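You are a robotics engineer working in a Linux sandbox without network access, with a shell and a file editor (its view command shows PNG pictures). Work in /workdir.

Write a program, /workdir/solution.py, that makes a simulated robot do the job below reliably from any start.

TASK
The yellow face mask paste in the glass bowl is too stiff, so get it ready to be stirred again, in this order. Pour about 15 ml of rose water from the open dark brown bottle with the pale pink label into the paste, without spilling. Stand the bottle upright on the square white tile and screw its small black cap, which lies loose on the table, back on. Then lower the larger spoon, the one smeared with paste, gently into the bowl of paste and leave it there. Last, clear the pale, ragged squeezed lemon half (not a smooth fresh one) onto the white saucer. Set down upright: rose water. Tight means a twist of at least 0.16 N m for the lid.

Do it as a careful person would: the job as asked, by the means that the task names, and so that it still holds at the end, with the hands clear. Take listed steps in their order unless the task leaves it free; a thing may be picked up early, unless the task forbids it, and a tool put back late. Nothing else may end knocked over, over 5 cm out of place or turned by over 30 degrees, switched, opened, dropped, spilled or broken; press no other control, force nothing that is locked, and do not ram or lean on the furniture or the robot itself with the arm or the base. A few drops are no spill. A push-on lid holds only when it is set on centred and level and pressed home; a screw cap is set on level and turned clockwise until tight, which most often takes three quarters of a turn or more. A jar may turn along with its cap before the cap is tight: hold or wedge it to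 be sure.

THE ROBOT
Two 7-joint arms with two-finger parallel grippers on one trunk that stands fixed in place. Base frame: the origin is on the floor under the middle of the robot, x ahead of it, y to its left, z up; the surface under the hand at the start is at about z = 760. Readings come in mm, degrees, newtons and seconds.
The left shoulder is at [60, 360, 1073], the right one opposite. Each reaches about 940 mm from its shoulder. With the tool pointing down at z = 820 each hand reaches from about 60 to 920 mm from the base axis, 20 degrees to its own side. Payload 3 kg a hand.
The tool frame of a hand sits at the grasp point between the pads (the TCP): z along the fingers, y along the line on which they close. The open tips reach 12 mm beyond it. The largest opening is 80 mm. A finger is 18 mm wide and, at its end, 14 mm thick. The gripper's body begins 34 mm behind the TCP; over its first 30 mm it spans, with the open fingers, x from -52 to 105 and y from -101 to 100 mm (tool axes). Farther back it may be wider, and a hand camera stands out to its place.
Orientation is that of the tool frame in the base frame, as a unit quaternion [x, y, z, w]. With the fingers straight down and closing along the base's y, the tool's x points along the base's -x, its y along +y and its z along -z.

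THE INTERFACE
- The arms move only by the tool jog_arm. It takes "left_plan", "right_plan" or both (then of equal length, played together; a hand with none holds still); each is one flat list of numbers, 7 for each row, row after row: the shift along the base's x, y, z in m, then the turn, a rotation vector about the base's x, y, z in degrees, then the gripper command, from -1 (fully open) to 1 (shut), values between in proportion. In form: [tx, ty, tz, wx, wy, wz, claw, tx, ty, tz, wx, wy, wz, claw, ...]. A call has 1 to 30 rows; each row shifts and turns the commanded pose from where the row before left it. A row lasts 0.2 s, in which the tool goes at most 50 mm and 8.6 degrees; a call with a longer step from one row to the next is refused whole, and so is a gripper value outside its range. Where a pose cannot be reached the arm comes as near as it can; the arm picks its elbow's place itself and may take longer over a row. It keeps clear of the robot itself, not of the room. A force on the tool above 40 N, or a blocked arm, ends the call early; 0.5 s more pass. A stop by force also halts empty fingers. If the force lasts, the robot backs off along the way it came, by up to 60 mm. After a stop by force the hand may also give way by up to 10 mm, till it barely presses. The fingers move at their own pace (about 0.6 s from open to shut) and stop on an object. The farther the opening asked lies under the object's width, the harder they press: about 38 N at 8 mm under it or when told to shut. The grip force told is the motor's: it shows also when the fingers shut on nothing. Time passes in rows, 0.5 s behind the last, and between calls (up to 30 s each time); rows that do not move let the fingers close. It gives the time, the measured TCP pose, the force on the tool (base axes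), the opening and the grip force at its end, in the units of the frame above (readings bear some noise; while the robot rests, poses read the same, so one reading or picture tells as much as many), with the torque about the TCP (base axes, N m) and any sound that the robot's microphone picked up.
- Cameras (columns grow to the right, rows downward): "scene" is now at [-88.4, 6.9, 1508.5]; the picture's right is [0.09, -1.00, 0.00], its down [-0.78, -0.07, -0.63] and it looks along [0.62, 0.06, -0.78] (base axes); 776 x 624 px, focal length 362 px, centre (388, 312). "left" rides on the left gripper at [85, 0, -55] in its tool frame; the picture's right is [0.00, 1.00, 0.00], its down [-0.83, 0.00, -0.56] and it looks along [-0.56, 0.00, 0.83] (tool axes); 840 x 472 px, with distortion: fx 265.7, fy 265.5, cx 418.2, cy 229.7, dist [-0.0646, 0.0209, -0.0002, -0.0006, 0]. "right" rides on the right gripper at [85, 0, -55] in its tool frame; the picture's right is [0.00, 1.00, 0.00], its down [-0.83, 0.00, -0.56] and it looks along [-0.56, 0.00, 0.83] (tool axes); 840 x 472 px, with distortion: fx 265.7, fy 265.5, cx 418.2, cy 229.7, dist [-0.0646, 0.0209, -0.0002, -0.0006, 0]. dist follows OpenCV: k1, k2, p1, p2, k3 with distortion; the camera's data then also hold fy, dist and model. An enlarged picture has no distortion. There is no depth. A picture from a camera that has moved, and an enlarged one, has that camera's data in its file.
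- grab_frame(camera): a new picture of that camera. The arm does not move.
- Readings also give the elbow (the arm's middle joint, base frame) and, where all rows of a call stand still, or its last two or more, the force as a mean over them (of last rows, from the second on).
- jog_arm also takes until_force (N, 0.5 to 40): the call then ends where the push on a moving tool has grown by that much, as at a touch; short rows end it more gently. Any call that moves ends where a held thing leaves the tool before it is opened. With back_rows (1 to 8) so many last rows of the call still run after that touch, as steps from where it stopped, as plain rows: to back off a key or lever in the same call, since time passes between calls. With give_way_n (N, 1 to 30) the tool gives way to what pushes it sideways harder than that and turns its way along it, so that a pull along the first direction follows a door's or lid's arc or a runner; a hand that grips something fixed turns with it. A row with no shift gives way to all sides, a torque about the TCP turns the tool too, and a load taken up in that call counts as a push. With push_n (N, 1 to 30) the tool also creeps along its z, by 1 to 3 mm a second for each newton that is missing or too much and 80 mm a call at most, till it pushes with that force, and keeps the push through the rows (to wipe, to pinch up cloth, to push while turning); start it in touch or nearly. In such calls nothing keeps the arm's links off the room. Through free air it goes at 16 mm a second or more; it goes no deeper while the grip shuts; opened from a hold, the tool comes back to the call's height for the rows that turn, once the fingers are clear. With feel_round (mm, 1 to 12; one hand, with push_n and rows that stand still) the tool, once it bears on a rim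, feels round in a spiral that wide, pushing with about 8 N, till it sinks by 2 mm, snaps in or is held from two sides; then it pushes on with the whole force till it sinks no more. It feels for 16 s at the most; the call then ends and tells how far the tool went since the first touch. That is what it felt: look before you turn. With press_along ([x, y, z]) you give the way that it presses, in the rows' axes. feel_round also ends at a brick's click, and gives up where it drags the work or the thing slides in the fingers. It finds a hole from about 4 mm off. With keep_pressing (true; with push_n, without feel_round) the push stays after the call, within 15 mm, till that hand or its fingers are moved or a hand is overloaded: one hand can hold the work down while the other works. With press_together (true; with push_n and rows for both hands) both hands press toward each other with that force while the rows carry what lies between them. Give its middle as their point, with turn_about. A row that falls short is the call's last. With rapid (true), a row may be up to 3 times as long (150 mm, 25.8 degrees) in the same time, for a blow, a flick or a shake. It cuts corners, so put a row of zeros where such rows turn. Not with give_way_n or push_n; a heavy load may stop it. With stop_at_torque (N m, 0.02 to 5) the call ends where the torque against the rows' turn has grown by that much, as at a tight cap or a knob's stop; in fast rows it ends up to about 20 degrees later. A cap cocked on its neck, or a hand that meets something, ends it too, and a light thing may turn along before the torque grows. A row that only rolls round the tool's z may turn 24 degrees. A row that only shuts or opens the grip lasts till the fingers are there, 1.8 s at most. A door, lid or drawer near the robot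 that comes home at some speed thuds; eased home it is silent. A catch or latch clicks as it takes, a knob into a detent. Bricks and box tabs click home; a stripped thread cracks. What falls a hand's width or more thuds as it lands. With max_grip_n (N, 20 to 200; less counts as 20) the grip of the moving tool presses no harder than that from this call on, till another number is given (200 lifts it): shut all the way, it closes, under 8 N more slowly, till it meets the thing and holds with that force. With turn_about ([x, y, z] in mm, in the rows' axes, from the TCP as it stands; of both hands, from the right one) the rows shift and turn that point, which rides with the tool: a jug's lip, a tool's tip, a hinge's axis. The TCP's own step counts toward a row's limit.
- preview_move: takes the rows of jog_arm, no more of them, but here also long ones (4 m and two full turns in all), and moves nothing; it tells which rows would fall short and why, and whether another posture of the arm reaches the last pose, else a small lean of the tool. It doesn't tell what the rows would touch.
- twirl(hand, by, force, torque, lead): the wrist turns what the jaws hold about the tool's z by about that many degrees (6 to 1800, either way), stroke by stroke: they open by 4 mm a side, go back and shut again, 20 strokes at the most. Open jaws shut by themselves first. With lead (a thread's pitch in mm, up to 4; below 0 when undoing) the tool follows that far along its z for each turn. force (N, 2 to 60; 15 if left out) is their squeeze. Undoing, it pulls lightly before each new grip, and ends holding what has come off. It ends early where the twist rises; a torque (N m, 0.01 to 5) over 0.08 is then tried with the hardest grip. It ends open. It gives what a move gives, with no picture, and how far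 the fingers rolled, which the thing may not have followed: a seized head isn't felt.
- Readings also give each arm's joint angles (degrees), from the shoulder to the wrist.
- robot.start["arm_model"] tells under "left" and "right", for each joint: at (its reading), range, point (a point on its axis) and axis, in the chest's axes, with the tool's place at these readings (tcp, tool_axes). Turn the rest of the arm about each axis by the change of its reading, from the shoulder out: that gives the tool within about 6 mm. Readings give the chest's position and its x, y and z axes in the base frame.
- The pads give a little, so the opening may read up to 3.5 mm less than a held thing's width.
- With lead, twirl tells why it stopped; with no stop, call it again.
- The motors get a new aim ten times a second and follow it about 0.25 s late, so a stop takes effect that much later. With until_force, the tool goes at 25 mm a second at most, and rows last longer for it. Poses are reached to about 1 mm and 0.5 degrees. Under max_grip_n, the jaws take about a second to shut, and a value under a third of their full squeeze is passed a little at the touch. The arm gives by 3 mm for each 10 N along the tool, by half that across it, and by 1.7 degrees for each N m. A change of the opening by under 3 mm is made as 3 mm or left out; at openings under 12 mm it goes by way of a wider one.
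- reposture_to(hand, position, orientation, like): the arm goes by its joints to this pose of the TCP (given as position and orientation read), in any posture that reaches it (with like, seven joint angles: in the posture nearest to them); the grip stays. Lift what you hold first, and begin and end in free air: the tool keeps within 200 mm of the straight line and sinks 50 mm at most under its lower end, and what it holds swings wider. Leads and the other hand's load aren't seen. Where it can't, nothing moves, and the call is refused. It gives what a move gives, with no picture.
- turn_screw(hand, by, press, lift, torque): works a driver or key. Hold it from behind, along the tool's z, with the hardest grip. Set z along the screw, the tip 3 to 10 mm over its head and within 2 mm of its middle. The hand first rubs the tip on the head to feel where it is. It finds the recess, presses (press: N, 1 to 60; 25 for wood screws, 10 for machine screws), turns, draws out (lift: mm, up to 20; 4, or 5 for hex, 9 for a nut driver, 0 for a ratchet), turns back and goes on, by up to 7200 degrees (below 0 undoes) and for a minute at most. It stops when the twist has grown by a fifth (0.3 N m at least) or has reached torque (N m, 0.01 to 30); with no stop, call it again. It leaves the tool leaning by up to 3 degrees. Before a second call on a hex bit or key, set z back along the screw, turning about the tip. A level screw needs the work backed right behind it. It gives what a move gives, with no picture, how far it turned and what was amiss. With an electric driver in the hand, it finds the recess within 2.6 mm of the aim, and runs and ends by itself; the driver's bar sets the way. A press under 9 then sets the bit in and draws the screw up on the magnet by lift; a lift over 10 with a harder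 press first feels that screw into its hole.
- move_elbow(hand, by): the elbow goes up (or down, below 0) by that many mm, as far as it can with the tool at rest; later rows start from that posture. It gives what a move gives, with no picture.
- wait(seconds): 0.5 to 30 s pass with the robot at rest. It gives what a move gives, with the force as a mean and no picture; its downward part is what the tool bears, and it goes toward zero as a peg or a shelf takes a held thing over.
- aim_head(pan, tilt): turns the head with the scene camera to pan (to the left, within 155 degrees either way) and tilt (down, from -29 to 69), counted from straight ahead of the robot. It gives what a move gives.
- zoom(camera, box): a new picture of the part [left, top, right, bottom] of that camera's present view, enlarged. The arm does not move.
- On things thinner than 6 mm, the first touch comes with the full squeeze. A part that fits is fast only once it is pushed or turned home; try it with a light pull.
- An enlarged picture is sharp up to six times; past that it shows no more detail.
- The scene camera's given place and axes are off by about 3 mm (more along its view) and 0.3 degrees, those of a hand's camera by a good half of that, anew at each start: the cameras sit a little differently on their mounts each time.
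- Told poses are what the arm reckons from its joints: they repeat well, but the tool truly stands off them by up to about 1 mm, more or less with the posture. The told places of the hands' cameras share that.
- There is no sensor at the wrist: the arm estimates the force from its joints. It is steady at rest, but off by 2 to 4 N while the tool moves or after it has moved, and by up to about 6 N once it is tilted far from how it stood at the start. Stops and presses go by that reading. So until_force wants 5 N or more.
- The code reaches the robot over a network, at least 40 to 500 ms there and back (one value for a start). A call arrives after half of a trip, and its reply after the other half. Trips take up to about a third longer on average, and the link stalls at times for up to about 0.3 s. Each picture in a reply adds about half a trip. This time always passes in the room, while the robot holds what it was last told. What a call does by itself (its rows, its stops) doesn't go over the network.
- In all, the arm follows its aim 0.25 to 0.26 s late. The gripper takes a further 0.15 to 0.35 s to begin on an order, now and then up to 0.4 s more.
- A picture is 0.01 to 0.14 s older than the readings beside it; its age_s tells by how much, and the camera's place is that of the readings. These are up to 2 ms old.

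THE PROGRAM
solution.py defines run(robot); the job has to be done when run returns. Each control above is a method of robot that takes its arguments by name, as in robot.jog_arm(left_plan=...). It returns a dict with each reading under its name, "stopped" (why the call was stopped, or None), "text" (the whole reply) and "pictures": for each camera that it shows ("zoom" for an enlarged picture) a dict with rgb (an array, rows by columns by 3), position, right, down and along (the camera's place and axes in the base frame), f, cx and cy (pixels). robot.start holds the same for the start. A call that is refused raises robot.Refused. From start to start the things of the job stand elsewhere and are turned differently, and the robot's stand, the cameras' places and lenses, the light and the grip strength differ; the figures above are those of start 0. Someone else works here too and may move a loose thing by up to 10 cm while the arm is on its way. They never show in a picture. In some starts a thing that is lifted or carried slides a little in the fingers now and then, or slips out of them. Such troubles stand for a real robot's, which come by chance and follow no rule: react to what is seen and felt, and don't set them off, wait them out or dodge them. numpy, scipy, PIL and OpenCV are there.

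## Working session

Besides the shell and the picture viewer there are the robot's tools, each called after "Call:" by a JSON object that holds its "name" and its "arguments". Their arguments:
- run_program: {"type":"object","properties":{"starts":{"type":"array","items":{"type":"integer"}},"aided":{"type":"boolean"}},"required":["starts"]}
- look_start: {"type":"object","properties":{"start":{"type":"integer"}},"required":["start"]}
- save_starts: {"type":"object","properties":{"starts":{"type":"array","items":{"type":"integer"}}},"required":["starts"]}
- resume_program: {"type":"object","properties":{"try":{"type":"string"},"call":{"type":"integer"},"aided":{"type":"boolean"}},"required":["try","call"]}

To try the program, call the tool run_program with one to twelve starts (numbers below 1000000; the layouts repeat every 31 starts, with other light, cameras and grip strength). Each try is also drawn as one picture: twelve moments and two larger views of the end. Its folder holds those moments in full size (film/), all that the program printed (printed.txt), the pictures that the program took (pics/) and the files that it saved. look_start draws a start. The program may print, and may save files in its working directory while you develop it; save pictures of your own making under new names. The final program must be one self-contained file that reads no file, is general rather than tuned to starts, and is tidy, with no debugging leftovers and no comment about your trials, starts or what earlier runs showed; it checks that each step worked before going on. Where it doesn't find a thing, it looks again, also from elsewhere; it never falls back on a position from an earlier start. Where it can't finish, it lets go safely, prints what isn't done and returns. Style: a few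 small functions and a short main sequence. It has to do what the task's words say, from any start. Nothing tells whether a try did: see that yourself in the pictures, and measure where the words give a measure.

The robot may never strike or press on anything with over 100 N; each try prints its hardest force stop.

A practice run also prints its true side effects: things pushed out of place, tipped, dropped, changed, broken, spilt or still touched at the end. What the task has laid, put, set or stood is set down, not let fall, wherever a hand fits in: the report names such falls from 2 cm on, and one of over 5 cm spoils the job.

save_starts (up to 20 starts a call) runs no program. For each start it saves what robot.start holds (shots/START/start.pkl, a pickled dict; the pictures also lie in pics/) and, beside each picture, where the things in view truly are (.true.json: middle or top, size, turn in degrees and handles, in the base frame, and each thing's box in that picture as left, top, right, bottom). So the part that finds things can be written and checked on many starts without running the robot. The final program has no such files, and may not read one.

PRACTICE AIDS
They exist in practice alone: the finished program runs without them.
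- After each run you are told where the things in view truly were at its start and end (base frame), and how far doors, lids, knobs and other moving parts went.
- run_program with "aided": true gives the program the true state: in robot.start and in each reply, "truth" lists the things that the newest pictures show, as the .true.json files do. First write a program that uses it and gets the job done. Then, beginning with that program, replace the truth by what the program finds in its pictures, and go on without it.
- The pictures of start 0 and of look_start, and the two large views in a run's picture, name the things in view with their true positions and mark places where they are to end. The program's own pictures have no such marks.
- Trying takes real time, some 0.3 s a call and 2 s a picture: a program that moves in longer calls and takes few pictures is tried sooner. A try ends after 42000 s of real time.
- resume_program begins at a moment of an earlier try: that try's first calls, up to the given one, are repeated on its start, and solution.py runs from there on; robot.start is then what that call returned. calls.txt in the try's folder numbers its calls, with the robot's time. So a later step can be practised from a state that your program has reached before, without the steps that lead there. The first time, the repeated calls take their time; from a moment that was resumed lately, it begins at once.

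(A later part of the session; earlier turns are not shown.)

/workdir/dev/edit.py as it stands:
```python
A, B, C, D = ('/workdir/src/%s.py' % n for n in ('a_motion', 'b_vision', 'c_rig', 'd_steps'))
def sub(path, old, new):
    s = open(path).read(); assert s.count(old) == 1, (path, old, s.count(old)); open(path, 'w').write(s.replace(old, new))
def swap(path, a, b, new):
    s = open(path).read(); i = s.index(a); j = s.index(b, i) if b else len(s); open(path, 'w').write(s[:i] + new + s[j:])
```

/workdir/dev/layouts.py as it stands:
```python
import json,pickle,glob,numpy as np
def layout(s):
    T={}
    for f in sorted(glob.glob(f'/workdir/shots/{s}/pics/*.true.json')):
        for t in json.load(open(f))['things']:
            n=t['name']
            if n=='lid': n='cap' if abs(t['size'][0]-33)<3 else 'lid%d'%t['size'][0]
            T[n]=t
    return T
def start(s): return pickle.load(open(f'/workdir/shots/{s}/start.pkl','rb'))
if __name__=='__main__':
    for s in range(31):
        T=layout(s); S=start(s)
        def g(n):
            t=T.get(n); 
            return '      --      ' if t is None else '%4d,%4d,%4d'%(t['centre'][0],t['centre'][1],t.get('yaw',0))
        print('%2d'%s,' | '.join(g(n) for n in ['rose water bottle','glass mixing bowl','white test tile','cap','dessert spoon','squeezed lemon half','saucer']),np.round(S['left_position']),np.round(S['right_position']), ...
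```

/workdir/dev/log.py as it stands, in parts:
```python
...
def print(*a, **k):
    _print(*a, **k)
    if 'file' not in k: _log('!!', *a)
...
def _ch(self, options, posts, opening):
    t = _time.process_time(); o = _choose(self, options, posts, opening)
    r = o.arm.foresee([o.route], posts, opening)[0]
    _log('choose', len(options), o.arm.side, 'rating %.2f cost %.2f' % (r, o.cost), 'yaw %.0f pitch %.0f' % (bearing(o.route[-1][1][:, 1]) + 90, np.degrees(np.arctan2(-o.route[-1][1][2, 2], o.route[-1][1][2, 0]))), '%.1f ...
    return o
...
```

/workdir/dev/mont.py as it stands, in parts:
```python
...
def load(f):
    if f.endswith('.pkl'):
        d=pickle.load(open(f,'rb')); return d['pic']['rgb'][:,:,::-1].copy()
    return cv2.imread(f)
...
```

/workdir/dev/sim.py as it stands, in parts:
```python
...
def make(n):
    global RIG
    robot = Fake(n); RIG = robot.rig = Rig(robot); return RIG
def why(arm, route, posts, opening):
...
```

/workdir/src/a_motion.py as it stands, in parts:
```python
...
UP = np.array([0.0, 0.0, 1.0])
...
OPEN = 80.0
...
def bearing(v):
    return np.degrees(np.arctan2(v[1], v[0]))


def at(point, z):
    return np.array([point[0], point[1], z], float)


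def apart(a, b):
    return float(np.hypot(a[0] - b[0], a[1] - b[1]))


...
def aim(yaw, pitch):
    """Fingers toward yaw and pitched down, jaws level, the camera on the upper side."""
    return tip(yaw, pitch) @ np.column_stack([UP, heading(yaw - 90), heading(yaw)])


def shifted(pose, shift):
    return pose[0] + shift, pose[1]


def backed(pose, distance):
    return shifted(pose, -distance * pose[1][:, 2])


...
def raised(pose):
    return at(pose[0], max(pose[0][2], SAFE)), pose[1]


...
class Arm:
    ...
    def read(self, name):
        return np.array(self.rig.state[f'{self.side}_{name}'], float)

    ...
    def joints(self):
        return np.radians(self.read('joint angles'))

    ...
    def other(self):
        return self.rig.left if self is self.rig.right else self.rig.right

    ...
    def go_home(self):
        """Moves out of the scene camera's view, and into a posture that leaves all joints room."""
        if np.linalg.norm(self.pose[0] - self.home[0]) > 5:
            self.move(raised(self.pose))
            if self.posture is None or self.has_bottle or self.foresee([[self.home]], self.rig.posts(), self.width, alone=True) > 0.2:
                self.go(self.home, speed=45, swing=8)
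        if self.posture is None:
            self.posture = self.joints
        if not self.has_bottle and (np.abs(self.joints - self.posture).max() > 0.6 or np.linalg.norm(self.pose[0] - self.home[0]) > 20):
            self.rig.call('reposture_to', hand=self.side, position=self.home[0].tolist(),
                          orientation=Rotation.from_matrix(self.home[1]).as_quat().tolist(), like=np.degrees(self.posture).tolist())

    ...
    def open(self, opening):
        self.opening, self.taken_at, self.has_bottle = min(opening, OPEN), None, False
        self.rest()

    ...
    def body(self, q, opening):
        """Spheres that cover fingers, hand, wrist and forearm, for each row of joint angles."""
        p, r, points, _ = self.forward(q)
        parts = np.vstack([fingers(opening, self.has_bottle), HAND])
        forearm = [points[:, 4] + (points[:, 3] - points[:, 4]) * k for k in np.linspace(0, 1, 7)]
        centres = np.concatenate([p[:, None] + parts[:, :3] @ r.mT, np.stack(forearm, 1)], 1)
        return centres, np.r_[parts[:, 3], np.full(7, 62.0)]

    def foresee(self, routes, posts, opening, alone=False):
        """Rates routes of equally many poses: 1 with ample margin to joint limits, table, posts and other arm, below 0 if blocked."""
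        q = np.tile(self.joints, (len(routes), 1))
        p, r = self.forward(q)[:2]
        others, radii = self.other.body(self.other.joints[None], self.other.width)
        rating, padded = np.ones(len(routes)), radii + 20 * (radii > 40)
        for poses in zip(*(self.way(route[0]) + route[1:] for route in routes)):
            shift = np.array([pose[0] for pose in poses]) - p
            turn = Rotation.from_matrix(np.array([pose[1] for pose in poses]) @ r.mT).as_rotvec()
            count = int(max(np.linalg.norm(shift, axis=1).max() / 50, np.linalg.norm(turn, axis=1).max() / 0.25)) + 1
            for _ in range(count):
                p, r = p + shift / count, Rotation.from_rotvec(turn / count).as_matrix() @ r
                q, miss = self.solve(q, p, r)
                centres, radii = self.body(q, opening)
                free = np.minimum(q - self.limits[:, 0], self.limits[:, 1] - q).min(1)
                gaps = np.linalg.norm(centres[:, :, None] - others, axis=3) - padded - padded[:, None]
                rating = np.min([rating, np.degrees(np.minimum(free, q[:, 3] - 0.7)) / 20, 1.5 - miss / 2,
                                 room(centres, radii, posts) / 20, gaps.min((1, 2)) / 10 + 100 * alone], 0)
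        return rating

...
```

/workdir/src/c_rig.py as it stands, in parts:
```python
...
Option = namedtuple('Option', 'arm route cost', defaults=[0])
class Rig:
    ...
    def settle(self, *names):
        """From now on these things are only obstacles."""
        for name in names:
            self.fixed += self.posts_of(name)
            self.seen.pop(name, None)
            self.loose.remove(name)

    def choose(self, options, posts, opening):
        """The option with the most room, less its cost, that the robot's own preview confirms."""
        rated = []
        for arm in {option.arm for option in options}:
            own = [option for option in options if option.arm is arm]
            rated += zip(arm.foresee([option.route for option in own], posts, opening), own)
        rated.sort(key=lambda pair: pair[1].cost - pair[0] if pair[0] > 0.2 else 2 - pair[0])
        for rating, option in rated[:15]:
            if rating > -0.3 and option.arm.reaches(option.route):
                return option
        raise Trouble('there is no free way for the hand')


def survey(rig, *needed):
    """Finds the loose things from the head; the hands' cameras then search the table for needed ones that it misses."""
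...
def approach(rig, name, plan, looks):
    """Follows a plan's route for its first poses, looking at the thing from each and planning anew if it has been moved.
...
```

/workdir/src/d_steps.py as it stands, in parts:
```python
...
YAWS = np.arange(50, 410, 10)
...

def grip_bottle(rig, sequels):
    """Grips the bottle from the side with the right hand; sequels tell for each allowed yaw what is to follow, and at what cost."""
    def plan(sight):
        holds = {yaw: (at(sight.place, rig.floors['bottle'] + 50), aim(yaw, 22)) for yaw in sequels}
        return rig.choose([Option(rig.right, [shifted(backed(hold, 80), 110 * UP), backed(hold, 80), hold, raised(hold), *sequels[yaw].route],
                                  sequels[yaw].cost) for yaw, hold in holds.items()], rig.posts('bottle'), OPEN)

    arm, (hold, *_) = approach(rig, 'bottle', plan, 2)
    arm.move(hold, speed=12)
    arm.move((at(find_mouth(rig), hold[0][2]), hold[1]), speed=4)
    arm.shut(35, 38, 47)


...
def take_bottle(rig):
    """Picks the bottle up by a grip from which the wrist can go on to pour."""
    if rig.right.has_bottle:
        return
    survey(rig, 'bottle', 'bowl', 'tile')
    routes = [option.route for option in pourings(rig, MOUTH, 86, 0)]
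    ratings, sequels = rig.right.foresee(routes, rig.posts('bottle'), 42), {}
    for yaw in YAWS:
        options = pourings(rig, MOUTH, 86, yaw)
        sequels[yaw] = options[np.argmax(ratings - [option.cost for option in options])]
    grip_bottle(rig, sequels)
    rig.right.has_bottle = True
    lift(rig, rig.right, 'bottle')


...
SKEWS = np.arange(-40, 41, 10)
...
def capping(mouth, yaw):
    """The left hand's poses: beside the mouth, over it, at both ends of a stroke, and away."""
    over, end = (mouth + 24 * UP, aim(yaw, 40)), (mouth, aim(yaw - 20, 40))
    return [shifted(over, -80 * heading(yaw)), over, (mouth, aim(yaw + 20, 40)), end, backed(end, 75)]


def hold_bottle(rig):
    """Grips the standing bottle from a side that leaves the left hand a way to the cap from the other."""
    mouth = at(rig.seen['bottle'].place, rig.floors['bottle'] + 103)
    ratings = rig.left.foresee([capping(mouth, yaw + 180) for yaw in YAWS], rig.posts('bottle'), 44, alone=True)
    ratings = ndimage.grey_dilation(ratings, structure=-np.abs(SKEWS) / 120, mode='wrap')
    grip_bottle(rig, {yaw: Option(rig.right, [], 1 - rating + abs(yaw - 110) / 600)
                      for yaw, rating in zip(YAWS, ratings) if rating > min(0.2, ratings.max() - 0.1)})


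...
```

```bash
cd /workdir && ls runs/023_start31/*.png runs/023_start31/film runs/023_start31/pics 2>&1 | head; sed -n '/STEP lay the spoon/,$p' runs/023_start31/log.txt | cut -c1-170 | head -70; grep -E "DEPTH|ANGLE" runs/023_start3[13]/log.txt | uniq -f2 | cut -c1-100
```

```text
ls: cannot access 'runs/023_start31/film': No such file or directory
ls: cannot access 'runs/023_start31/pics': No such file or directory
runs/023_start31/film.png
 272.1 #151 ==== STEP lay the spoon in the bowl
 288.5 #157 see bowl scene reach 560 [ 758.6 -177.3] 0.27 err [-23.4   2.7] LOW
 288.5 #158 see bowl scene reach 25 [ 757.4 -177.8] 0.23 err [-24.6   2.2] LOW
 288.5 #158 see bowl scene reach 560 [598.3 105.9] 0.21 err [-183.7  285.9] LOW
 288.5 #159 see bowl scene reach 25 [598.2 105.6] 0.26 err [-183.8  285.6] LOW
 288.5 #159 see bowl scene reach 560 [614.   57.6] 0.16 err [-168.   237.6] LOW
 288.5 #160 see bowl scene reach 25 [614.6  57.3] 0.11 err [-167.4  237.3] LOW
 288.5 #160 see empty bowl scene reach 560 [628.8 431. ] 0.48 err [3.8 6. ] 
 288.5 #161 see empty bowl scene reach 25 [627.2 430.9] 0.63 err [2.2 5.9] 
 288.5 #161 see saucer scene reach 560 [739.4 220.6] 0.93 err [1.4 4.6] 
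 288.5 #162 see saucer scene reach 25 [738.9 219.9] 0.97 err [0.9 3.9] 
 288.5 #162 see spoon scene reach 560 [490.1 241.6] 0.45 err [-3.3 -0.5] dyaw 2 LOW
 288.5 #163 see spoon scene reach 25 [493.6 246.1] 0.84 err [0.2 3.9] dyaw 0 
 288.5 #163 see lemon scene reach 560 [ 796.6 -405. ] 0.93 err [ 178.6 -480. ] 
 288.5 #164 see lemon scene reach 25 [ 792.1 -401.7] 0.87 err [ 174.1 -476.7] 
 297.7 #166 choose 432 right rating 0.59 cost 0.27 yaw 0 pitch 39 4.1s
 312.1 #169 see spoon right reach 25 [492.6 241.9] 0.89 err [-0.8 -0.3] dyaw 0 
 318.6 #172    in hand right dessert spoon [-15.9  -0.3   1.6] tilt 0 pitch 64.5 w 7.5
 318.6 #172 shut right 7.5 25.8
 320.3 #174 choose 36 right rating 0.59 cost 0.00 yaw 0 pitch 39 0.2s
 326.3 #176 see bowl right reach 25 [ 789.3 -200.3] 0.21 err [  7.3 -20.3] LOW
 326.3 #177 see bowl right reach 130 [ 790.5 -200.2] 0.22 err [  8.5 -20.2] LOW
 326.3 #178 see bowl right reach 25 [ 789.6 -200.5] 0.21 err [  7.6 -20.5] LOW
 326.3 #178 see bowl right reach 130 [ 789.1 -155.7] 0.18 err [ 7.1 24.3] LOW
 326.3 #179 see bowl right reach 25 [ 788.3 -156.4] 0.18 err [ 6.3 23.6] LOW
 326.3 #179 see bowl right reach 130 [ 819.4 -148.6] 0.12 err [37.4 31.4] LOW
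 326.3 #180 see bowl right reach 25 [ 819.3 -148.8] 0.10 err [37.3 31.2] LOW
 326.3 #180 !! Trying to lay the spoon in the bowl: the bowl is no longer to be seen where it was
 338.9 #184 stopped jog_arm stopped in row 10 (right hand): the force on the tool changed by as much as was asked; the commanded pose now lies on the row's line, as far a
 341.8 #186 release right [550.9 265.6 841.7]
 357.2 #192 ==== STEP lay the spoon in the bowl
 357.2 #193 see bowl scene reach 560 [ 764.9 -180.8] 0.27 err [-17.1  -0.8] LOW
 357.2 #194 see bowl scene reach 25 [ 757.2 -177.7] 0.23 err [-24.8   2.3] LOW
 357.2 #194 see bowl scene reach 560 [598.4 105.9] 0.20 err [-183.6  285.9] LOW
 357.2 #195 see bowl scene reach 25 [598.2 105.4] 0.25 err [-183.8  285.4] LOW
 357.2 #195 see bowl scene reach 560 [613.6  57. ] 0.16 err [-168.4  237. ] LOW
 357.2 #196 see bowl scene reach 25 [614.8  57.6] 0.12 err [-167.2  237.6] LOW
 357.2 #196 see empty bowl scene reach 560 [628.8 430.8] 0.48 err [3.8 5.8] 
 357.2 #197 see empty bowl scene reach 25 [627.2 430.9] 0.63 err [2.2 5.9] 
 357.2 #197 see saucer scene reach 560 [739.4 220.6] 0.93 err [1.4 4.6] 
 357.2 #198 see saucer scene reach 25 [738.9 219.9] 0.97 err [0.9 3.9] 
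 357.2 #198 see spoon scene reach 560 [ 765.7 -176.8] 0.24 err [ 254.2 -426.9] dyaw -92 LOW
 357.2 #199 see spoon scene reach 25 [ 765.1 -176.7] 0.25 err [ 253.6 -426.9] dyaw -92 LOW
 357.2 #199 see spoon scene reach 560 [ 829.  -507.9] 0.22 err [ 317.6 -758.1] dyaw 0 LOW
 357.2 #200 see spoon scene reach 25 [ 831.5 -502.5] 0.24 err [ 320.1 -752.6] dyaw -98 LOW
 357.2 #200 see spoon scene reach 560 [ 812.2 -408.9] 0.23 err [ 300.7 -659. ] dyaw -88 LOW
 357.2 #201 see spoon scene reach 25 [ 800.4 -409.3] 0.23 err [ 288.9 -659.5] dyaw -132 LOW
 357.2 #201 see lemon scene reach 560 [ 795.8 -405. ] 0.94 err [ 177.8 -480. ] 
 357.2 #202 see lemon scene reach 25 [ 792.8 -401.9] 0.87 err [ 174.8 -476.9] 
 357.2 #203 choose 7 right rating 1.00 cost 0.00 yaw 260 pitch 90 0.0s
 372.8 #205 see spoon right reach 220 [603.1  54.9] 0.04 err [  91.6 -195.3] dyaw 65 LOW
 372.8 #205 see spoon right reach 220 [-111.2 -671.2] -0.00 err [-622.6 -921.3] dyaw 155 LOW
 372.8 #205 see spoon right reach 220 [-111.2 -671.2] -0.00 err [-622.6 -921.3] dyaw 155 LOW
 378.9 #208 choose 7 left rating 1.00 cost 0.00 yaw 55 pitch 90 0.0s
 383.9 #210 see spoon left reach 220 [510.5 250.9] 0.89 err [-1.   0.8] dyaw 0 
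 383.9 #211 see spoon left reach 25 [510.7 250.8] 0.91 err [-0.7  0.6] dyaw 0 
 390.8 #214 choose 7 right rating 1.00 cost 0.00 yaw 260 pitch 90 0.0s
 394.2 #216 see bowl right reach 220 [607.9  42.9] 0.14 err [-174.1  222.9] LOW
 394.2 #217 see bowl right reach 25 [606.8  43.2] 0.19 err [-175.2  223.2] LOW
 394.2 #217 see bowl right reach 220 [636.9  33.1] 0.11 err [-145.1  213.1] LOW
 394.2 #218 see bowl right reach 25 [634.2  35.2] 0.17 err [-147.8  215.2] LOW
 394.2 #218 see bowl right reach 220 [582.1  58.5] 0.09 err [-199.9  238.5] LOW
 399.2 #221 choose 7 left rating 1.00 cost 0.00 yaw 55 pitch 90 0.0s
 404.2 #223 see bowl left reach 220 [596.9  79. ] 0.13 err [-185.1  259. ] LOW
 404.2 #224 see bowl left reach 25 [620.6  74.3] 0.05 err [-161.4  254.3] LOW
 404.2 #224 see bowl left reach 220 [652.4  89.3] 0.16 err [-129.6  269.3] LOW
 404.2 #225 see bowl left reach 25 [639.4  79.9] 0.01 err [-142.6  259.9] LOW
 404.2 #225 see bowl left reach 220 [626.6  49.8] 0.09 err [-155.4  229.8] LOW
 410.6 #228 choose 7 right rating 1.00 cost 0.00 yaw 178 pitch 90 0.0s
 414.3 #230 see bowl right reach 220 [ 783.2 -182.1] 0.77 err [ 1.2 -2.1] 
runs/023_start31/log.txt:  48.7 #31 DEPTH 59.9
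runs/023_start31/log.txt:  48.7 #32 DEPTH 59.9
runs/023_start31/log.txt:  48.7 #33 DEPTH 59.9
runs/023_start31/log.txt:  73.4 #40 tilt_bottle ANGLE 83.5 mouth [ 49.2   0.5 -20. ]
runs/023_start31/log.txt:  79.1 #43 DEPTH 67.8
runs/023_start31/log.txt:  79.1 #44 DEPTH 67.8
runs/023_start31/log.txt:  79.1 #45 DEPTH 67.8
runs/023_start31/log.txt: 103.0 #52 tilt_bottle ANGLE 85.5 mouth [ 49.3   0.4 -19.8]
runs/023_start31/log.txt: 108.6 #55 DEPTH 72.5
runs/023_start31/log.txt: 108.6 #56 DEPTH 72.5
runs/023_start31/log.txt: 108.6 #57 DEPTH 72.5
runs/023_start33/log.txt:  51.3 #31 DEPTH 46.5
runs/023_start33/log.txt:  51.3 #32 DEPTH 46.5
runs/023_start33/log.txt:  51.3 #33 DEPTH 46.5
runs/023_start33/log.txt:  75.2 #40 tilt_bottle ANGLE 77.6 mouth [ 49.9   0.4 -20.5]
runs/023_start33/log.txt:  81.0 #43 DEPTH 58.6
runs/023_start33/log.txt:  81.0 #44 DEPTH 58.4
runs/023_start33/log.txt:  81.0 #45 DEPTH 58.4
```

```bash
cd /workdir && cat dev/d3.py; grep -E "see (lemon|bowl) scene" runs/023_start31/log.txt | head -14 | cut -c1-150; sed -n '/#230/,/#260/p' runs/023_start31/log.txt | cut -c1-150 | head -12; R=runs/023_start31; python dev/d3.py $R/010_bowl_scene.pkl $R/158_bowl_scene.pkl $R/176_bowl_right.pkl $R/231_bowl_right.pkl $R/164_lemon_scene.pkl $R/015_lemon_scene.pkl && echo ok
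```

```text
import pickle,glob,sys
for f in ('a_motion','b_vision'): exec(open(f'/workdir/src/{f}.py').read())
ims=[]
for f in sys.argv[1:]:
    D=pickle.load(open(f,'rb')); p=dict(D['pic']); im=np.ascontiguousarray(((p['rgb']/255.)**0.7*255).astype(np.uint8))
    if 'sight' in D:
        k=THINGS[D['name']]; s=D['sight']
        if k.outline is not None:
            o=k.outline*np.exp(1j*np.radians(s[1]))
            for x,y in project(p,np.c_[o.real,o.imag,0*o.real+k.level]+s[0])[::6]: cv2.circle(im,(int(x),int(y)),1,(255,0,0),-1)
        else: cv2.circle(im,tuple(project(p,s[0]+16*UP).astype(int).tolist()),4,(255,0,0),-1)
    s=420/max(im.shape[:2]); im=cv2.resize(im,None,fx=s,fy=s,interpolation=cv2.INTER_AREA); c=np.zeros((420,420,3),np.uint8); c[:im.shape[0],:im.shape[1]]=im[:420,:420]
    cv2.putText(c,'/'.join(f.split('/')[-2:])[4:-4]+(' %.2f'%D['sight'][2] if 'sight' in D else ''),(3,15),0,0.5,(255,255,0),1); ims.append(c)
n=min(4,len(ims))
while len(ims)%n: ims.append(0*ims[0])
cv2.imwrite('m1.png',np.vstack([np.hstack(ims[i:i+n]) for i in range(0,len(ims),n)])[...,::-1])
  11.1 #9 see bowl scene reach 560 [ 786.6 -176.8] 0.72 err [4.6 3.2] 
  11.1 #10 see bowl scene reach 25 [ 785.6 -177.4] 0.60 err [3.6 2.6] 
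  11.1 #14 see lemon scene reach 560 [620.6  79.9] 0.99 err [2.6 4.9] 
  11.1 #15 see lemon scene reach 25 [610.6  75.9] 0.03 err [-7.4  0.9] LOW
  11.1 #15 see lemon scene reach 560 [483.1 236.8] 0.02 err [-134.9  161.8] LOW
  11.1 #15 see lemon scene reach 560 [ -63.8 -703.8] 0.00 err [-681.8 -778.8] LOW
 133.5 #75 see bowl scene reach 560 [ 758.4 -177.4] 0.23 err [-23.6   2.6] LOW
 133.5 #76 see bowl scene reach 25 [ 757.7 -177.9] 0.23 err [-24.3   2.1] LOW
 133.5 #76 see bowl scene reach 560 [598.7 105.6] 0.21 err [-183.3  285.6] LOW
 133.5 #77 see bowl scene reach 25 [598.3 105.8] 0.26 err [-183.7  285.8] LOW
 133.5 #77 see bowl scene reach 560 [ 787.3 -186.4] 0.14 err [ 5.3 -6.4] LOW
 133.5 #78 see bowl scene reach 25 [ 758.2 -178.3] 0.23 err [-23.8   1.7] LOW
 133.5 #81 see lemon scene reach 560 [ 796.4 -406.1] 0.94 err [ 178.4 -481.1] 
 133.5 #82 see lemon scene reach 25 [ 793.1 -402.3] 0.88 err [ 175.1 -477.3] 
 414.3 #230 see bowl right reach 220 [ 783.2 -182.1] 0.77 err [ 1.2 -2.1] 
 414.3 #231 see bowl right reach 25 [ 795.7 -164.7] 0.06 err [13.7 15.3] LOW
 414.3 #231 see bowl right reach 220 [635.7  66. ] 0.21 err [-146.3  246. ] LOW
 414.3 #232 see bowl right reach 25 [636.5  65.2] 0.22 err [-145.5  245.2] LOW
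 414.3 #232 see bowl right reach 220 [ 755.5 -200.6] 0.14 err [-26.5 -20.6] LOW
 414.3 #233 see bowl right reach 25 [ 563.7 -392.4] -0.00 err [-218.3 -212.4] LOW
 419.8 #236 choose 7 left rating 1.00 cost 0.00 yaw 92 pitch 90 0.0s
 423.8 #238 see bowl left reach 220 [617.3  82.1] 0.16 err [-164.7  262.1] LOW
 423.8 #239 see bowl left reach 25 [617.9  82.3] 0.17 err [-164.1  262.3] LOW
 423.8 #239 see bowl left reach 220 [655.5  83.5] 0.18 err [-126.5  263.5] LOW
 423.8 #240 see bowl left reach 25 [655.9  84. ] 0.17 err [-126.1  264. ] LOW
 423.8 #240 see bowl left reach 220 [601.  108.1] 0.10 err [-181.   288.1] LOW
ok
```

View /workdir/m1.png

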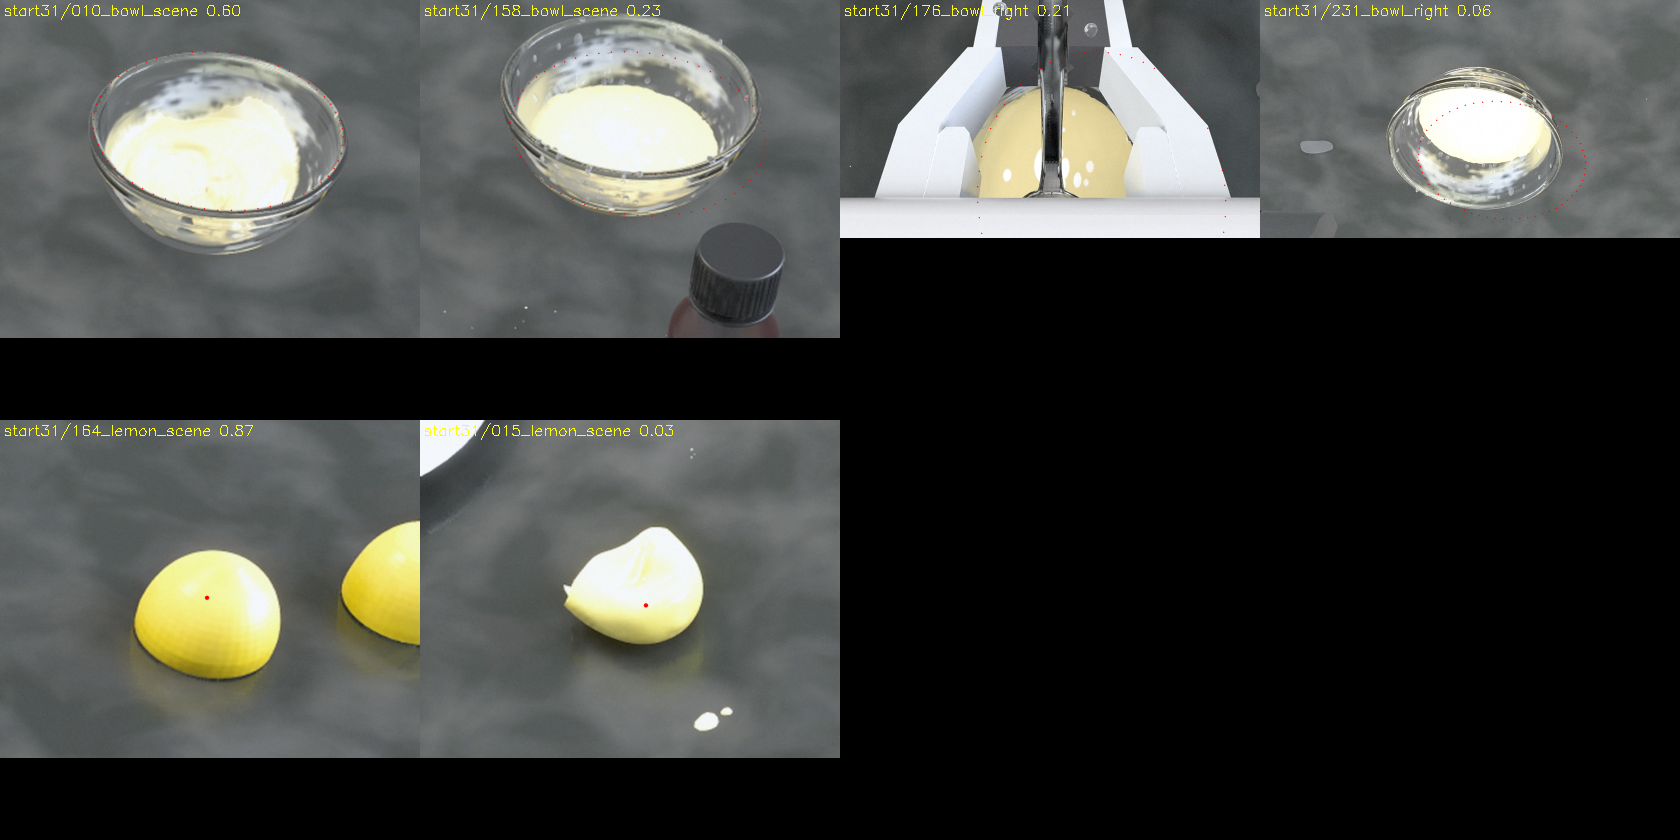

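```bash
cd /workdir && cat > dev/e1.py <<'E'
import pickle,glob,sys
import numpy as np
for d in sorted(glob.glob(sys.argv[1])):
    out=[]
    for f in sorted(glob.glob(d+'/*_scene.pkl')+glob.glob(d+'/*end.pkl')):
        if not any(k in f for k in ('lemon','end','_bowl_s','saucer')) or 'empty' in f: continue
        D=pickle.load(open(f,'rb')); im=D['pic']['rgb']; s=im.mean(2)
        out.append('%s:%d/%.0f'%(f.split('/')[-1][:7],np.median(s[s<110]),s.mean()))
    print(d,*out[:14],out[-1:] )
E
python dev/e1.py 'runs/02*'; ls runs; ls runs/023_start31/*end*
```

```text
runs/020_start31 []
runs/020_start32 []
runs/020_start33 []
runs/020_start34 []
runs/020_start35 []
runs/020_start36 []
runs/020_start37 []
runs/020_start38 []
runs/020_start39 []
runs/020_start40 []
runs/020_start41 []
runs/020_start42 []
runs/021_start31 008_bow:66/97 009_bow:65/94 010_bow:55/75 013_sau:36/93 015_lem:65/80 016_lem:65/99 017_lem:66/102 091_bow:57/74 092_bow:70/81 093_bow:66/93 095_sau:36/93 099_lem:62/81 124_bow:55/75 125_bow:70/81 ['222_end:66/90']
runs/021_start33 008_bow:55/77 011_sau:47/109 013_lem:49/64 082_bow:54/82 084_sau:45/106 086_lem:49/62 113_bow:54/82 115_sau:45/105 117_lem:49/62 161_bow:54/82 163_sau:45/105 165_lem:49/62 192_bow:54/82 194_sau:45/105 ['229_end:52/67']
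runs/022_start32 008_bow:51/75 011_sau:45/102 013_lem:47/65 184_bow:49/75 186_sau:45/102 188_lem:47/64 257_bow:49/75 259_sau:45/102 261_lem:47/64 263_bow:49/75 265_sau:45/102 267_lem:47/64 269_bow:49/75 271_sau:45/102 ['280_end:49/64']
runs/022_start33 008_bow:55/76 011_sau:47/109 013_lem:50/63 201_bow:53/81 203_sau:46/108 205_lem:49/62 246_bow:53/81 248_sau:46/108 250_lem:49/62 296_bow:53/81 298_sau:47/109 300_lem:49/62 345_bow:53/81 347_sau:47/109 ['390_end:52/68']
runs/022_start34 008_bow:60/85 012_sau:35/84 014_lem:59/72 015_lem:60/79 205_bow:59/88 206_bow:58/67 207_bow:59/85 210_sau:35/84 212_lem:55/72 285_bow:59/87 286_bow:58/67 287_bow:59/66 290_sau:35/84 292_lem:55/72 ['322_end:45/91']
runs/022_start35 008_bow:62/84 011_sau:40/86 013_lem:60/72 048_bow:62/85 053_sau:40/88 055_lem:60/72 088_bow:62/85 093_sau:40/88 095_lem:60/72 128_bow:62/85 133_sau:40/88 135_lem:60/72 168_end:60/105 ['168_end:60/105']
runs/023_start31 010_bow:66/94 013_sau:36/92 015_lem:67/82 076_bow:65/89 077_bow:55/75 078_bow:66/92 080_sau:36/91 082_lem:62/79 158_bow:65/91 159_bow:56/75 160_bow:72/83 162_sau:36/91 164_lem:62/80 194_bow:65/91 ['378_end:66/90']
runs/023_start32 010_bow:51/75 013_sau:45/102 015_lem:47/65 076_bow:50/76 078_sau:45/102 080_lem:46/63 156_bow:50/76 158_sau:45/102 160_lem:46/63 184_sau:45/102 185_lem:46/63 210_end:49/62 ['210_end:49/62']
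runs/023_start33 010_bow:54/76 013_sau:47/109 015_lem:49/63 065_bow:55/80 067_sau:45/106 069_lem:49/62 149_bow:55/80 153_sau:39/96 155_lem:49/62 178_sau:47/109 179_lem:48/62 206_end:52/66 ['206_end:52/66']
003_start2
004_start2
005_start2
006_start2
007_start2
008_start2
009_start2
010_start2
011_start2
012_start2
013_start2
014_start2
015_start2
016_start2
017_start2
018_start2
019_start2
020_start31
020_start32
020_start33
020_start34
020_start35
020_start36
020_start37
020_start38
020_start39
020_start40
020_start41
020_start42
021_start31
021_start33
022_start32
022_start33
022_start34
022_start35
023_start31
023_start32
023_start33
runs/023_start31/378_end.pkl
```

```bash
cd /workdir && cat > dev/s9.py <<'E'
exec(open('/workdir/dev/sim.py').read())
for n in map(int, sys.argv[1].split(',')):
    rig = make(n); survey(rig); W = rig.robot.W; W['bottle'][0] = W['tile'][0].copy(); rig.floors['bottle'] = 767; rig.settle('tile'); survey(rig); del rig.seen['cap']
    mouth = at(W['tile'][0], 870); print(n, mouth, {k: (round(bearing(v[0] - mouth)), round(apart(v[0], mouth))) for k, v in W.items() if 5 < apart(v[0], mouth) < 260 and k != 'cap'})
    posts = rig.posts('bottle')
    r = rig.left.foresee([capping(mouth, y) for y in YAWS], posts, 44, alone=True)
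    keep = rig.right.body; rig.right.body = lambda q, o: (keep(q, o)[0] + 9000, keep(q, o)[1])
    print('  L', ' '.join('%d:%.1f%s' % (y, max(x, -1), '' if x > 0.5 else '%s@%d' % why(rig.left, capping(mouth, y), posts, 44)[1:3]) for y, x in zip(YAWS, r) if y > 150))
    rig.right.body = keep
    holds = [(at(mouth, 817), aim(y, 22)) for y in YAWS]; routes = [[shifted(backed(h, 80), 110 * UP), backed(h, 80), h] for h in holds]
    r = rig.right.foresee(routes, posts, 80)
    print('  R', ' '.join('%d:%.1f' % (y, x) for y, x in zip(YAWS, r) if x > 0))
E
OMP_NUM_THREADS=1 python dev/s9.py 8,10,26,28,18,7,19; python - <<'E'
import pickle,numpy as np
s=pickle.load(open('/workdir/shots/0/start.pkl','rb')); print(s['arm_model']['left']['range'])
E
```

```text
8 [ 467. -246.  870.] {}
  L 160:-1.0miss@-2 170:-1.0miss@-2 180:-1.0miss@-2 190:-1.0miss@-2 200:-1.0miss@0 210:-1.0miss@4 220:-1.0miss@5 230:0.9 240:0.7 250:0.2j7@-1 260:-1.0miss@-1 270:-1.0miss@-1 280:-1.0miss@-1 290:-1.0miss@0 300:-1.0miss@0 310:0.1j6@1 320:-1.0miss@0 330:0.6 340:1.0 350:1.0 360:1.0 370:1.0 380:1.0 390:0.2stretch@3 400:-1.0miss@3
  R 70:0.5 80:0.9 90:1.0 100:1.0 110:1.0 120:1.0 130:1.0 140:1.0 150:1.0 160:1.0 170:1.0 180:1.0 190:1.0 200:1.0 210:1.0 220:1.0 230:1.0 240:1.0 250:1.0 260:1.0 270:1.0 280:1.0 290:1.0 300:0.9 310:0.8 320:0.6 330:0.4 340:0.2
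10 [ 495. -322.  870.] {'bowl': (12, 167)}
  L 160:-1.0miss@-2 170:-1.0miss@-2 180:-1.0miss@-2 190:-1.0miss@-2 200:-1.0miss@0 210:-1.0miss@0 220:-1.0miss@0 230:-1.0miss@4 240:-0.6stretch@4 250:-1.0miss@-1 260:-1.0miss@-1 270:-1.0miss@-1 280:-1.0miss@-1 290:-1.0miss@0 300:-1.0miss@4 310:0.6 320:0.4j6@5 330:0.4j6@5 340:1.0 350:1.0 360:0.4stretch@3 370:-1.0miss@3 380:-1.0miss@3 390:-1.0miss@0 400:-1.0miss@0
  R 50:0.2 60:0.7 70:0.5 80:0.2 90:0.3 100:1.0 110:1.0 120:0.7 130:0.6 140:0.7 150:0.7 160:0.8 170:0.1 220:0.5 230:0.7 240:0.7 250:0.6 260:0.7 270:0.9 280:1.0 290:1.0 300:0.9 310:0.7 320:0.4 330:0.3
26 [ 540. -251.  870.] {}
  L 160:-1.0miss@-2 170:-1.0miss@-2 180:-1.0miss@-2 190:-1.0miss@-2 200:-1.0miss@0 210:-1.0miss@0 220:-1.0stretch@0 230:-1.0miss@4 240:0.0stretch@5 250:0.3j7@-1 260:-1.0miss@-1 270:-1.0miss@-1 280:-1.0miss@-1 290:-1.0miss@0 300:-1.0miss@0 310:0.3j6@1 320:0.2j6@5 330:-1.0miss@3 340:1.0 350:1.0 360:1.0 370:1.0 380:-0.1stretch@3 390:-1.0miss@3 400:-1.0miss@0
  R 80:0.3 90:0.4 100:1.0 110:1.0 120:1.0 130:1.0 140:1.0 150:1.0 160:0.9 170:0.2 220:0.5 230:1.0 240:1.0 250:1.0 260:1.0 270:1.0 280:1.0 290:1.0 300:1.0 310:1.0 320:1.0 330:0.8 340:0.6 350:0.5
28 [ 479. -354.  870.] {}
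  L 160:-1.0miss@-2 170:-1.0miss@-2 180:-1.0miss@-2 190:-1.0miss@-2 200:-1.0miss@0 210:-1.0miss@0 220:-1.0miss@0 230:-1.0miss@4 240:-1.0miss@4 250:-1.0miss@-1 260:-1.0miss@-1 270:-1.0miss@-1 280:-1.0miss@-1 290:-1.0miss@0 300:0.2j7@4 310:0.7 320:0.7 330:1.0 340:1.0 350:0.4stretch@3 360:-1.0miss@3 370:-1.0miss@3 380:-1.0miss@0 390:-1.0miss@0 400:-1.0miss@0
  R 50:0.3 60:0.1 90:0.3 100:0.8 110:1.0 120:1.0 130:1.0 140:1.0 150:1.0 160:1.0 170:1.0 180:1.0 190:1.0 200:1.0 210:1.0 220:1.0 230:1.0 240:1.0 250:1.0 260:1.0 270:1.0 280:1.0 290:0.9 300:0.7 310:0.5 320:0.3 330:0.1
18 [ 419. -311.  870.] {}
  L 160:-1.0miss@-2 170:-1.0miss@-2 180:-1.0miss@-2 190:-1.0miss@-2 200:-1.0miss@0 210:-1.0miss@4 220:-1.0miss@5 230:0.7 240:0.2j7@-1 250:-1.0miss@-1 260:-1.0miss@-1 270:-1.0miss@-1 280:-1.0miss@0 290:-1.0miss@0 300:0.2j6@1 310:-1.0miss@0 320:0.6 330:1.0 340:1.0 350:1.0 360:1.0 370:0.6 380:-1.0miss@3 390:-1.0stretch@0 400:-1.0miss@0
  R 80:0.4 90:0.9 100:1.0 110:1.0 120:1.0 130:1.0 140:1.0 150:1.0 160:1.0 170:1.0 180:1.0 190:1.0 200:1.0 210:1.0 220:1.0 230:1.0 240:1.0 250:1.0 260:1.0 270:1.0 280:1.0 290:0.9 300:0.6 310:0.4 320:0.0
7 [ 616. -224.  870.] {}
  L 160:-1.0miss@-2 170:-1.0miss@-2 180:-1.0miss@-2 190:-1.0miss@-2 200:-1.0miss@0 210:-1.0miss@0 220:-1.0miss@0 230:-1.0miss@0 240:-1.0miss@4 250:-0.7stretch@4 260:0.0j7@-1 270:-1.0miss@-1 280:-1.0miss@-1 290:-1.0miss@-1 300:-1.0miss@0 310:-1.0miss@4 320:0.5 330:0.4j6@5 340:0.4j6@5 350:1.0 360:1.0 370:0.6 380:-1.0miss@3 390:-1.0miss@3 400:-1.0miss@0
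  R 70:0.3 80:0.8 90:1.0 100:1.0 110:1.0 120:1.0 130:1.0 140:0.1 250:0.5 260:1.0 270:1.0 280:1.0 290:1.0 300:1.0 310:1.0 320:1.0 330:1.0 340:1.0 350:1.0
19 [ 392. -237.  870.] {}
  L 160:-1.0miss@-2 170:-1.0miss@-2 180:-1.0miss@-2 190:-1.0stretch@4 200:-1.0miss@5 210:0.6 220:1.0 230:1.0 240:0.6 250:0.2j7@-1 260:-1.0miss@-1 270:-1.0miss@-1 280:-1.0miss@-1 290:-1.0miss@0 300:-1.0miss@1 310:-1.0miss@0 320:-0.4miss@5 330:1.0 340:1.0 350:1.0 360:1.0 370:1.0 380:1.0 390:1.0 400:0.5stretch@3
  R 130:0.7 140:1.0 150:1.0 160:1.0 170:1.0 180:1.0 190:1.0 200:1.0 210:1.0 220:1.0 230:1.0 240:1.0 250:1.0 260:1.0 270:1.0 280:1.0 290:1.0 300:0.9 310:0.6 320:0.4 330:0.0
[[-164.0, 164.0], [-99.0, 99.0], [-164.0, 164.0], [6.0, 174.0], [-164.0, 164.0], [-33.0, 179.0], [-209.0, 119.0]]
```

```bash
cd /workdir && cat > /tmp/e.py <<'E'
exec(open('/workdir/dev/edit.py').read())
sub(A, "self.foresee([[self.home]], self.rig.posts(), self.width, alone=True) > 0.2:", "self.foresee([[self.home]], self.rig.posts(), self.width, self.other.posture)[0] > 0.2:")
sub(A, '''    def foresee(self, routes, posts, opening, alone=False):
        """Rates routes of equally many poses: 1 with ample margin to joint limits, table, posts and other arm, below 0 if blocked."""
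''', '''    def foresee(self, routes, posts, opening, partner=None):
        """Rates routes of equally many poses, and tells the joint angles at their ends.

        The rating is 1 with ample margin to joint limits, table, posts and the other arm (at the partner angles, if given), and below 0 if blocked.
        """
''')
sub(A, "others, radii = self.other.body(self.other.joints[None], self.other.width)", "others, radii = self.other.body(np.atleast_2d(self.other.joints if partner is None else partner), self.other.width)")
sub(A, "centres[:, :, None] - others, axis=3)", "centres[:, :, None] - others[:, None], axis=3)")
sub(A, " / 10 + 100 * alone], 0)\n        return rating", " / 10], 0)\n        return rating, q")
sub(C, "zip(arm.foresee([option.route for option in own], posts, opening), own)", "zip(arm.foresee([option.route for option in own], posts, opening)[0], own)")
sub(D, "ratings, sequels = rig.right.foresee(routes, rig.posts('bottle'), 42), {}", "ratings, sequels = rig.right.foresee(routes, rig.posts('bottle'), 42)[0], {}")
swap(D, "def grip_bottle", "    arm, (hold, *_) = approach(rig, 'bottle'", '''def gripping(rig, yaw):
    """The right hand's poses on its way to the standing bottle."""
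    hold = at(rig.seen['bottle'].place, rig.floors['bottle'] + 50), aim(yaw, 22)
    return [shifted(backed(hold, 80), 110 * UP), backed(hold, 80), hold]


def grip_bottle(rig, sequels):
    """Grips the bottle from the side with the right hand; sequels tell for each allowed yaw what is to follow, and at what cost."""
    def plan(_):
        routes = {yaw: gripping(rig, yaw) for yaw in sequels}
        return rig.choose([Option(rig.right, [*route, raised(route[-1]), *sequels[yaw].route], sequels[yaw].cost)
                           for yaw, route in routes.items()], rig.posts('bottle'), OPEN)

''')
swap(D, "    mouth = at(rig.seen['bottle'].place, rig.floors['bottle'] + 103)", "    grip_bottle(rig, {yaw: Option(rig.right, [], 1 - rating", '''    mouth, posts = at(rig.seen['bottle'].place, rig.floors['bottle'] + 103), rig.posts('bottle')
    _, postures = rig.right.foresee([gripping(rig, yaw) for yaw in YAWS], posts, OPEN)
    ratings = np.max([rig.left.foresee([capping(mouth, yaw + 180 + skew) for yaw in YAWS], posts, 44, postures)[0] - abs(skew) / 120
                      for skew in SKEWS], 0)
''')
for f in ('/workdir/dev/sim.py', '/workdir/dev/log.py'):
    sub(f, "o.arm.foresee([o.route], posts, opening)[0]", "o.arm.foresee([o.route], posts, opening)[0][0]")
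E
python /tmp/e.py && OMP_NUM_THREADS=1 python dev/s5.py 8,10,26,28,18,7,19
```

```text
8 gb:r0.55 tilt:r0.55 yaw-20/c0.1 tilt:r0.55 yaw-20/c0.1 cap:l0.86 REPOSTURE right 
10 gb:r0.24 yaw-80/c0.0 yaw-80/c0.0 cap:l0.86 cap_bottle:l0.53 
26 gb:r-0.18 tilt:r0.10 yaw-10/c0.5 tilt:r0.10 yaw-20/c0.3 stand:r0.98 cap:l0.86 Staking:l0.45 Slay:l0.45 
28 gb:r0.93 yaw-20/c0.0 tilt:r0.92 yaw-20/c0.0 REPOSTURE right cap:l0.86 Staking:r0.95 Llaying:l0.37 Llaying:l0.21 
18 yaw-60/c0.0 yaw-60/c0.0 cap:l0.86 REPOSTURE right 
7 gb:r0.55 tilt:r0.55 yaw-30/c0.1 tilt:r0.55 yaw-30/c0.1 cap:l0.86 cap_bottle:l0.88 
19 yaw-50/c0.0 yaw-50/c0.0 cap:l0.86 gb:r0.97 
```

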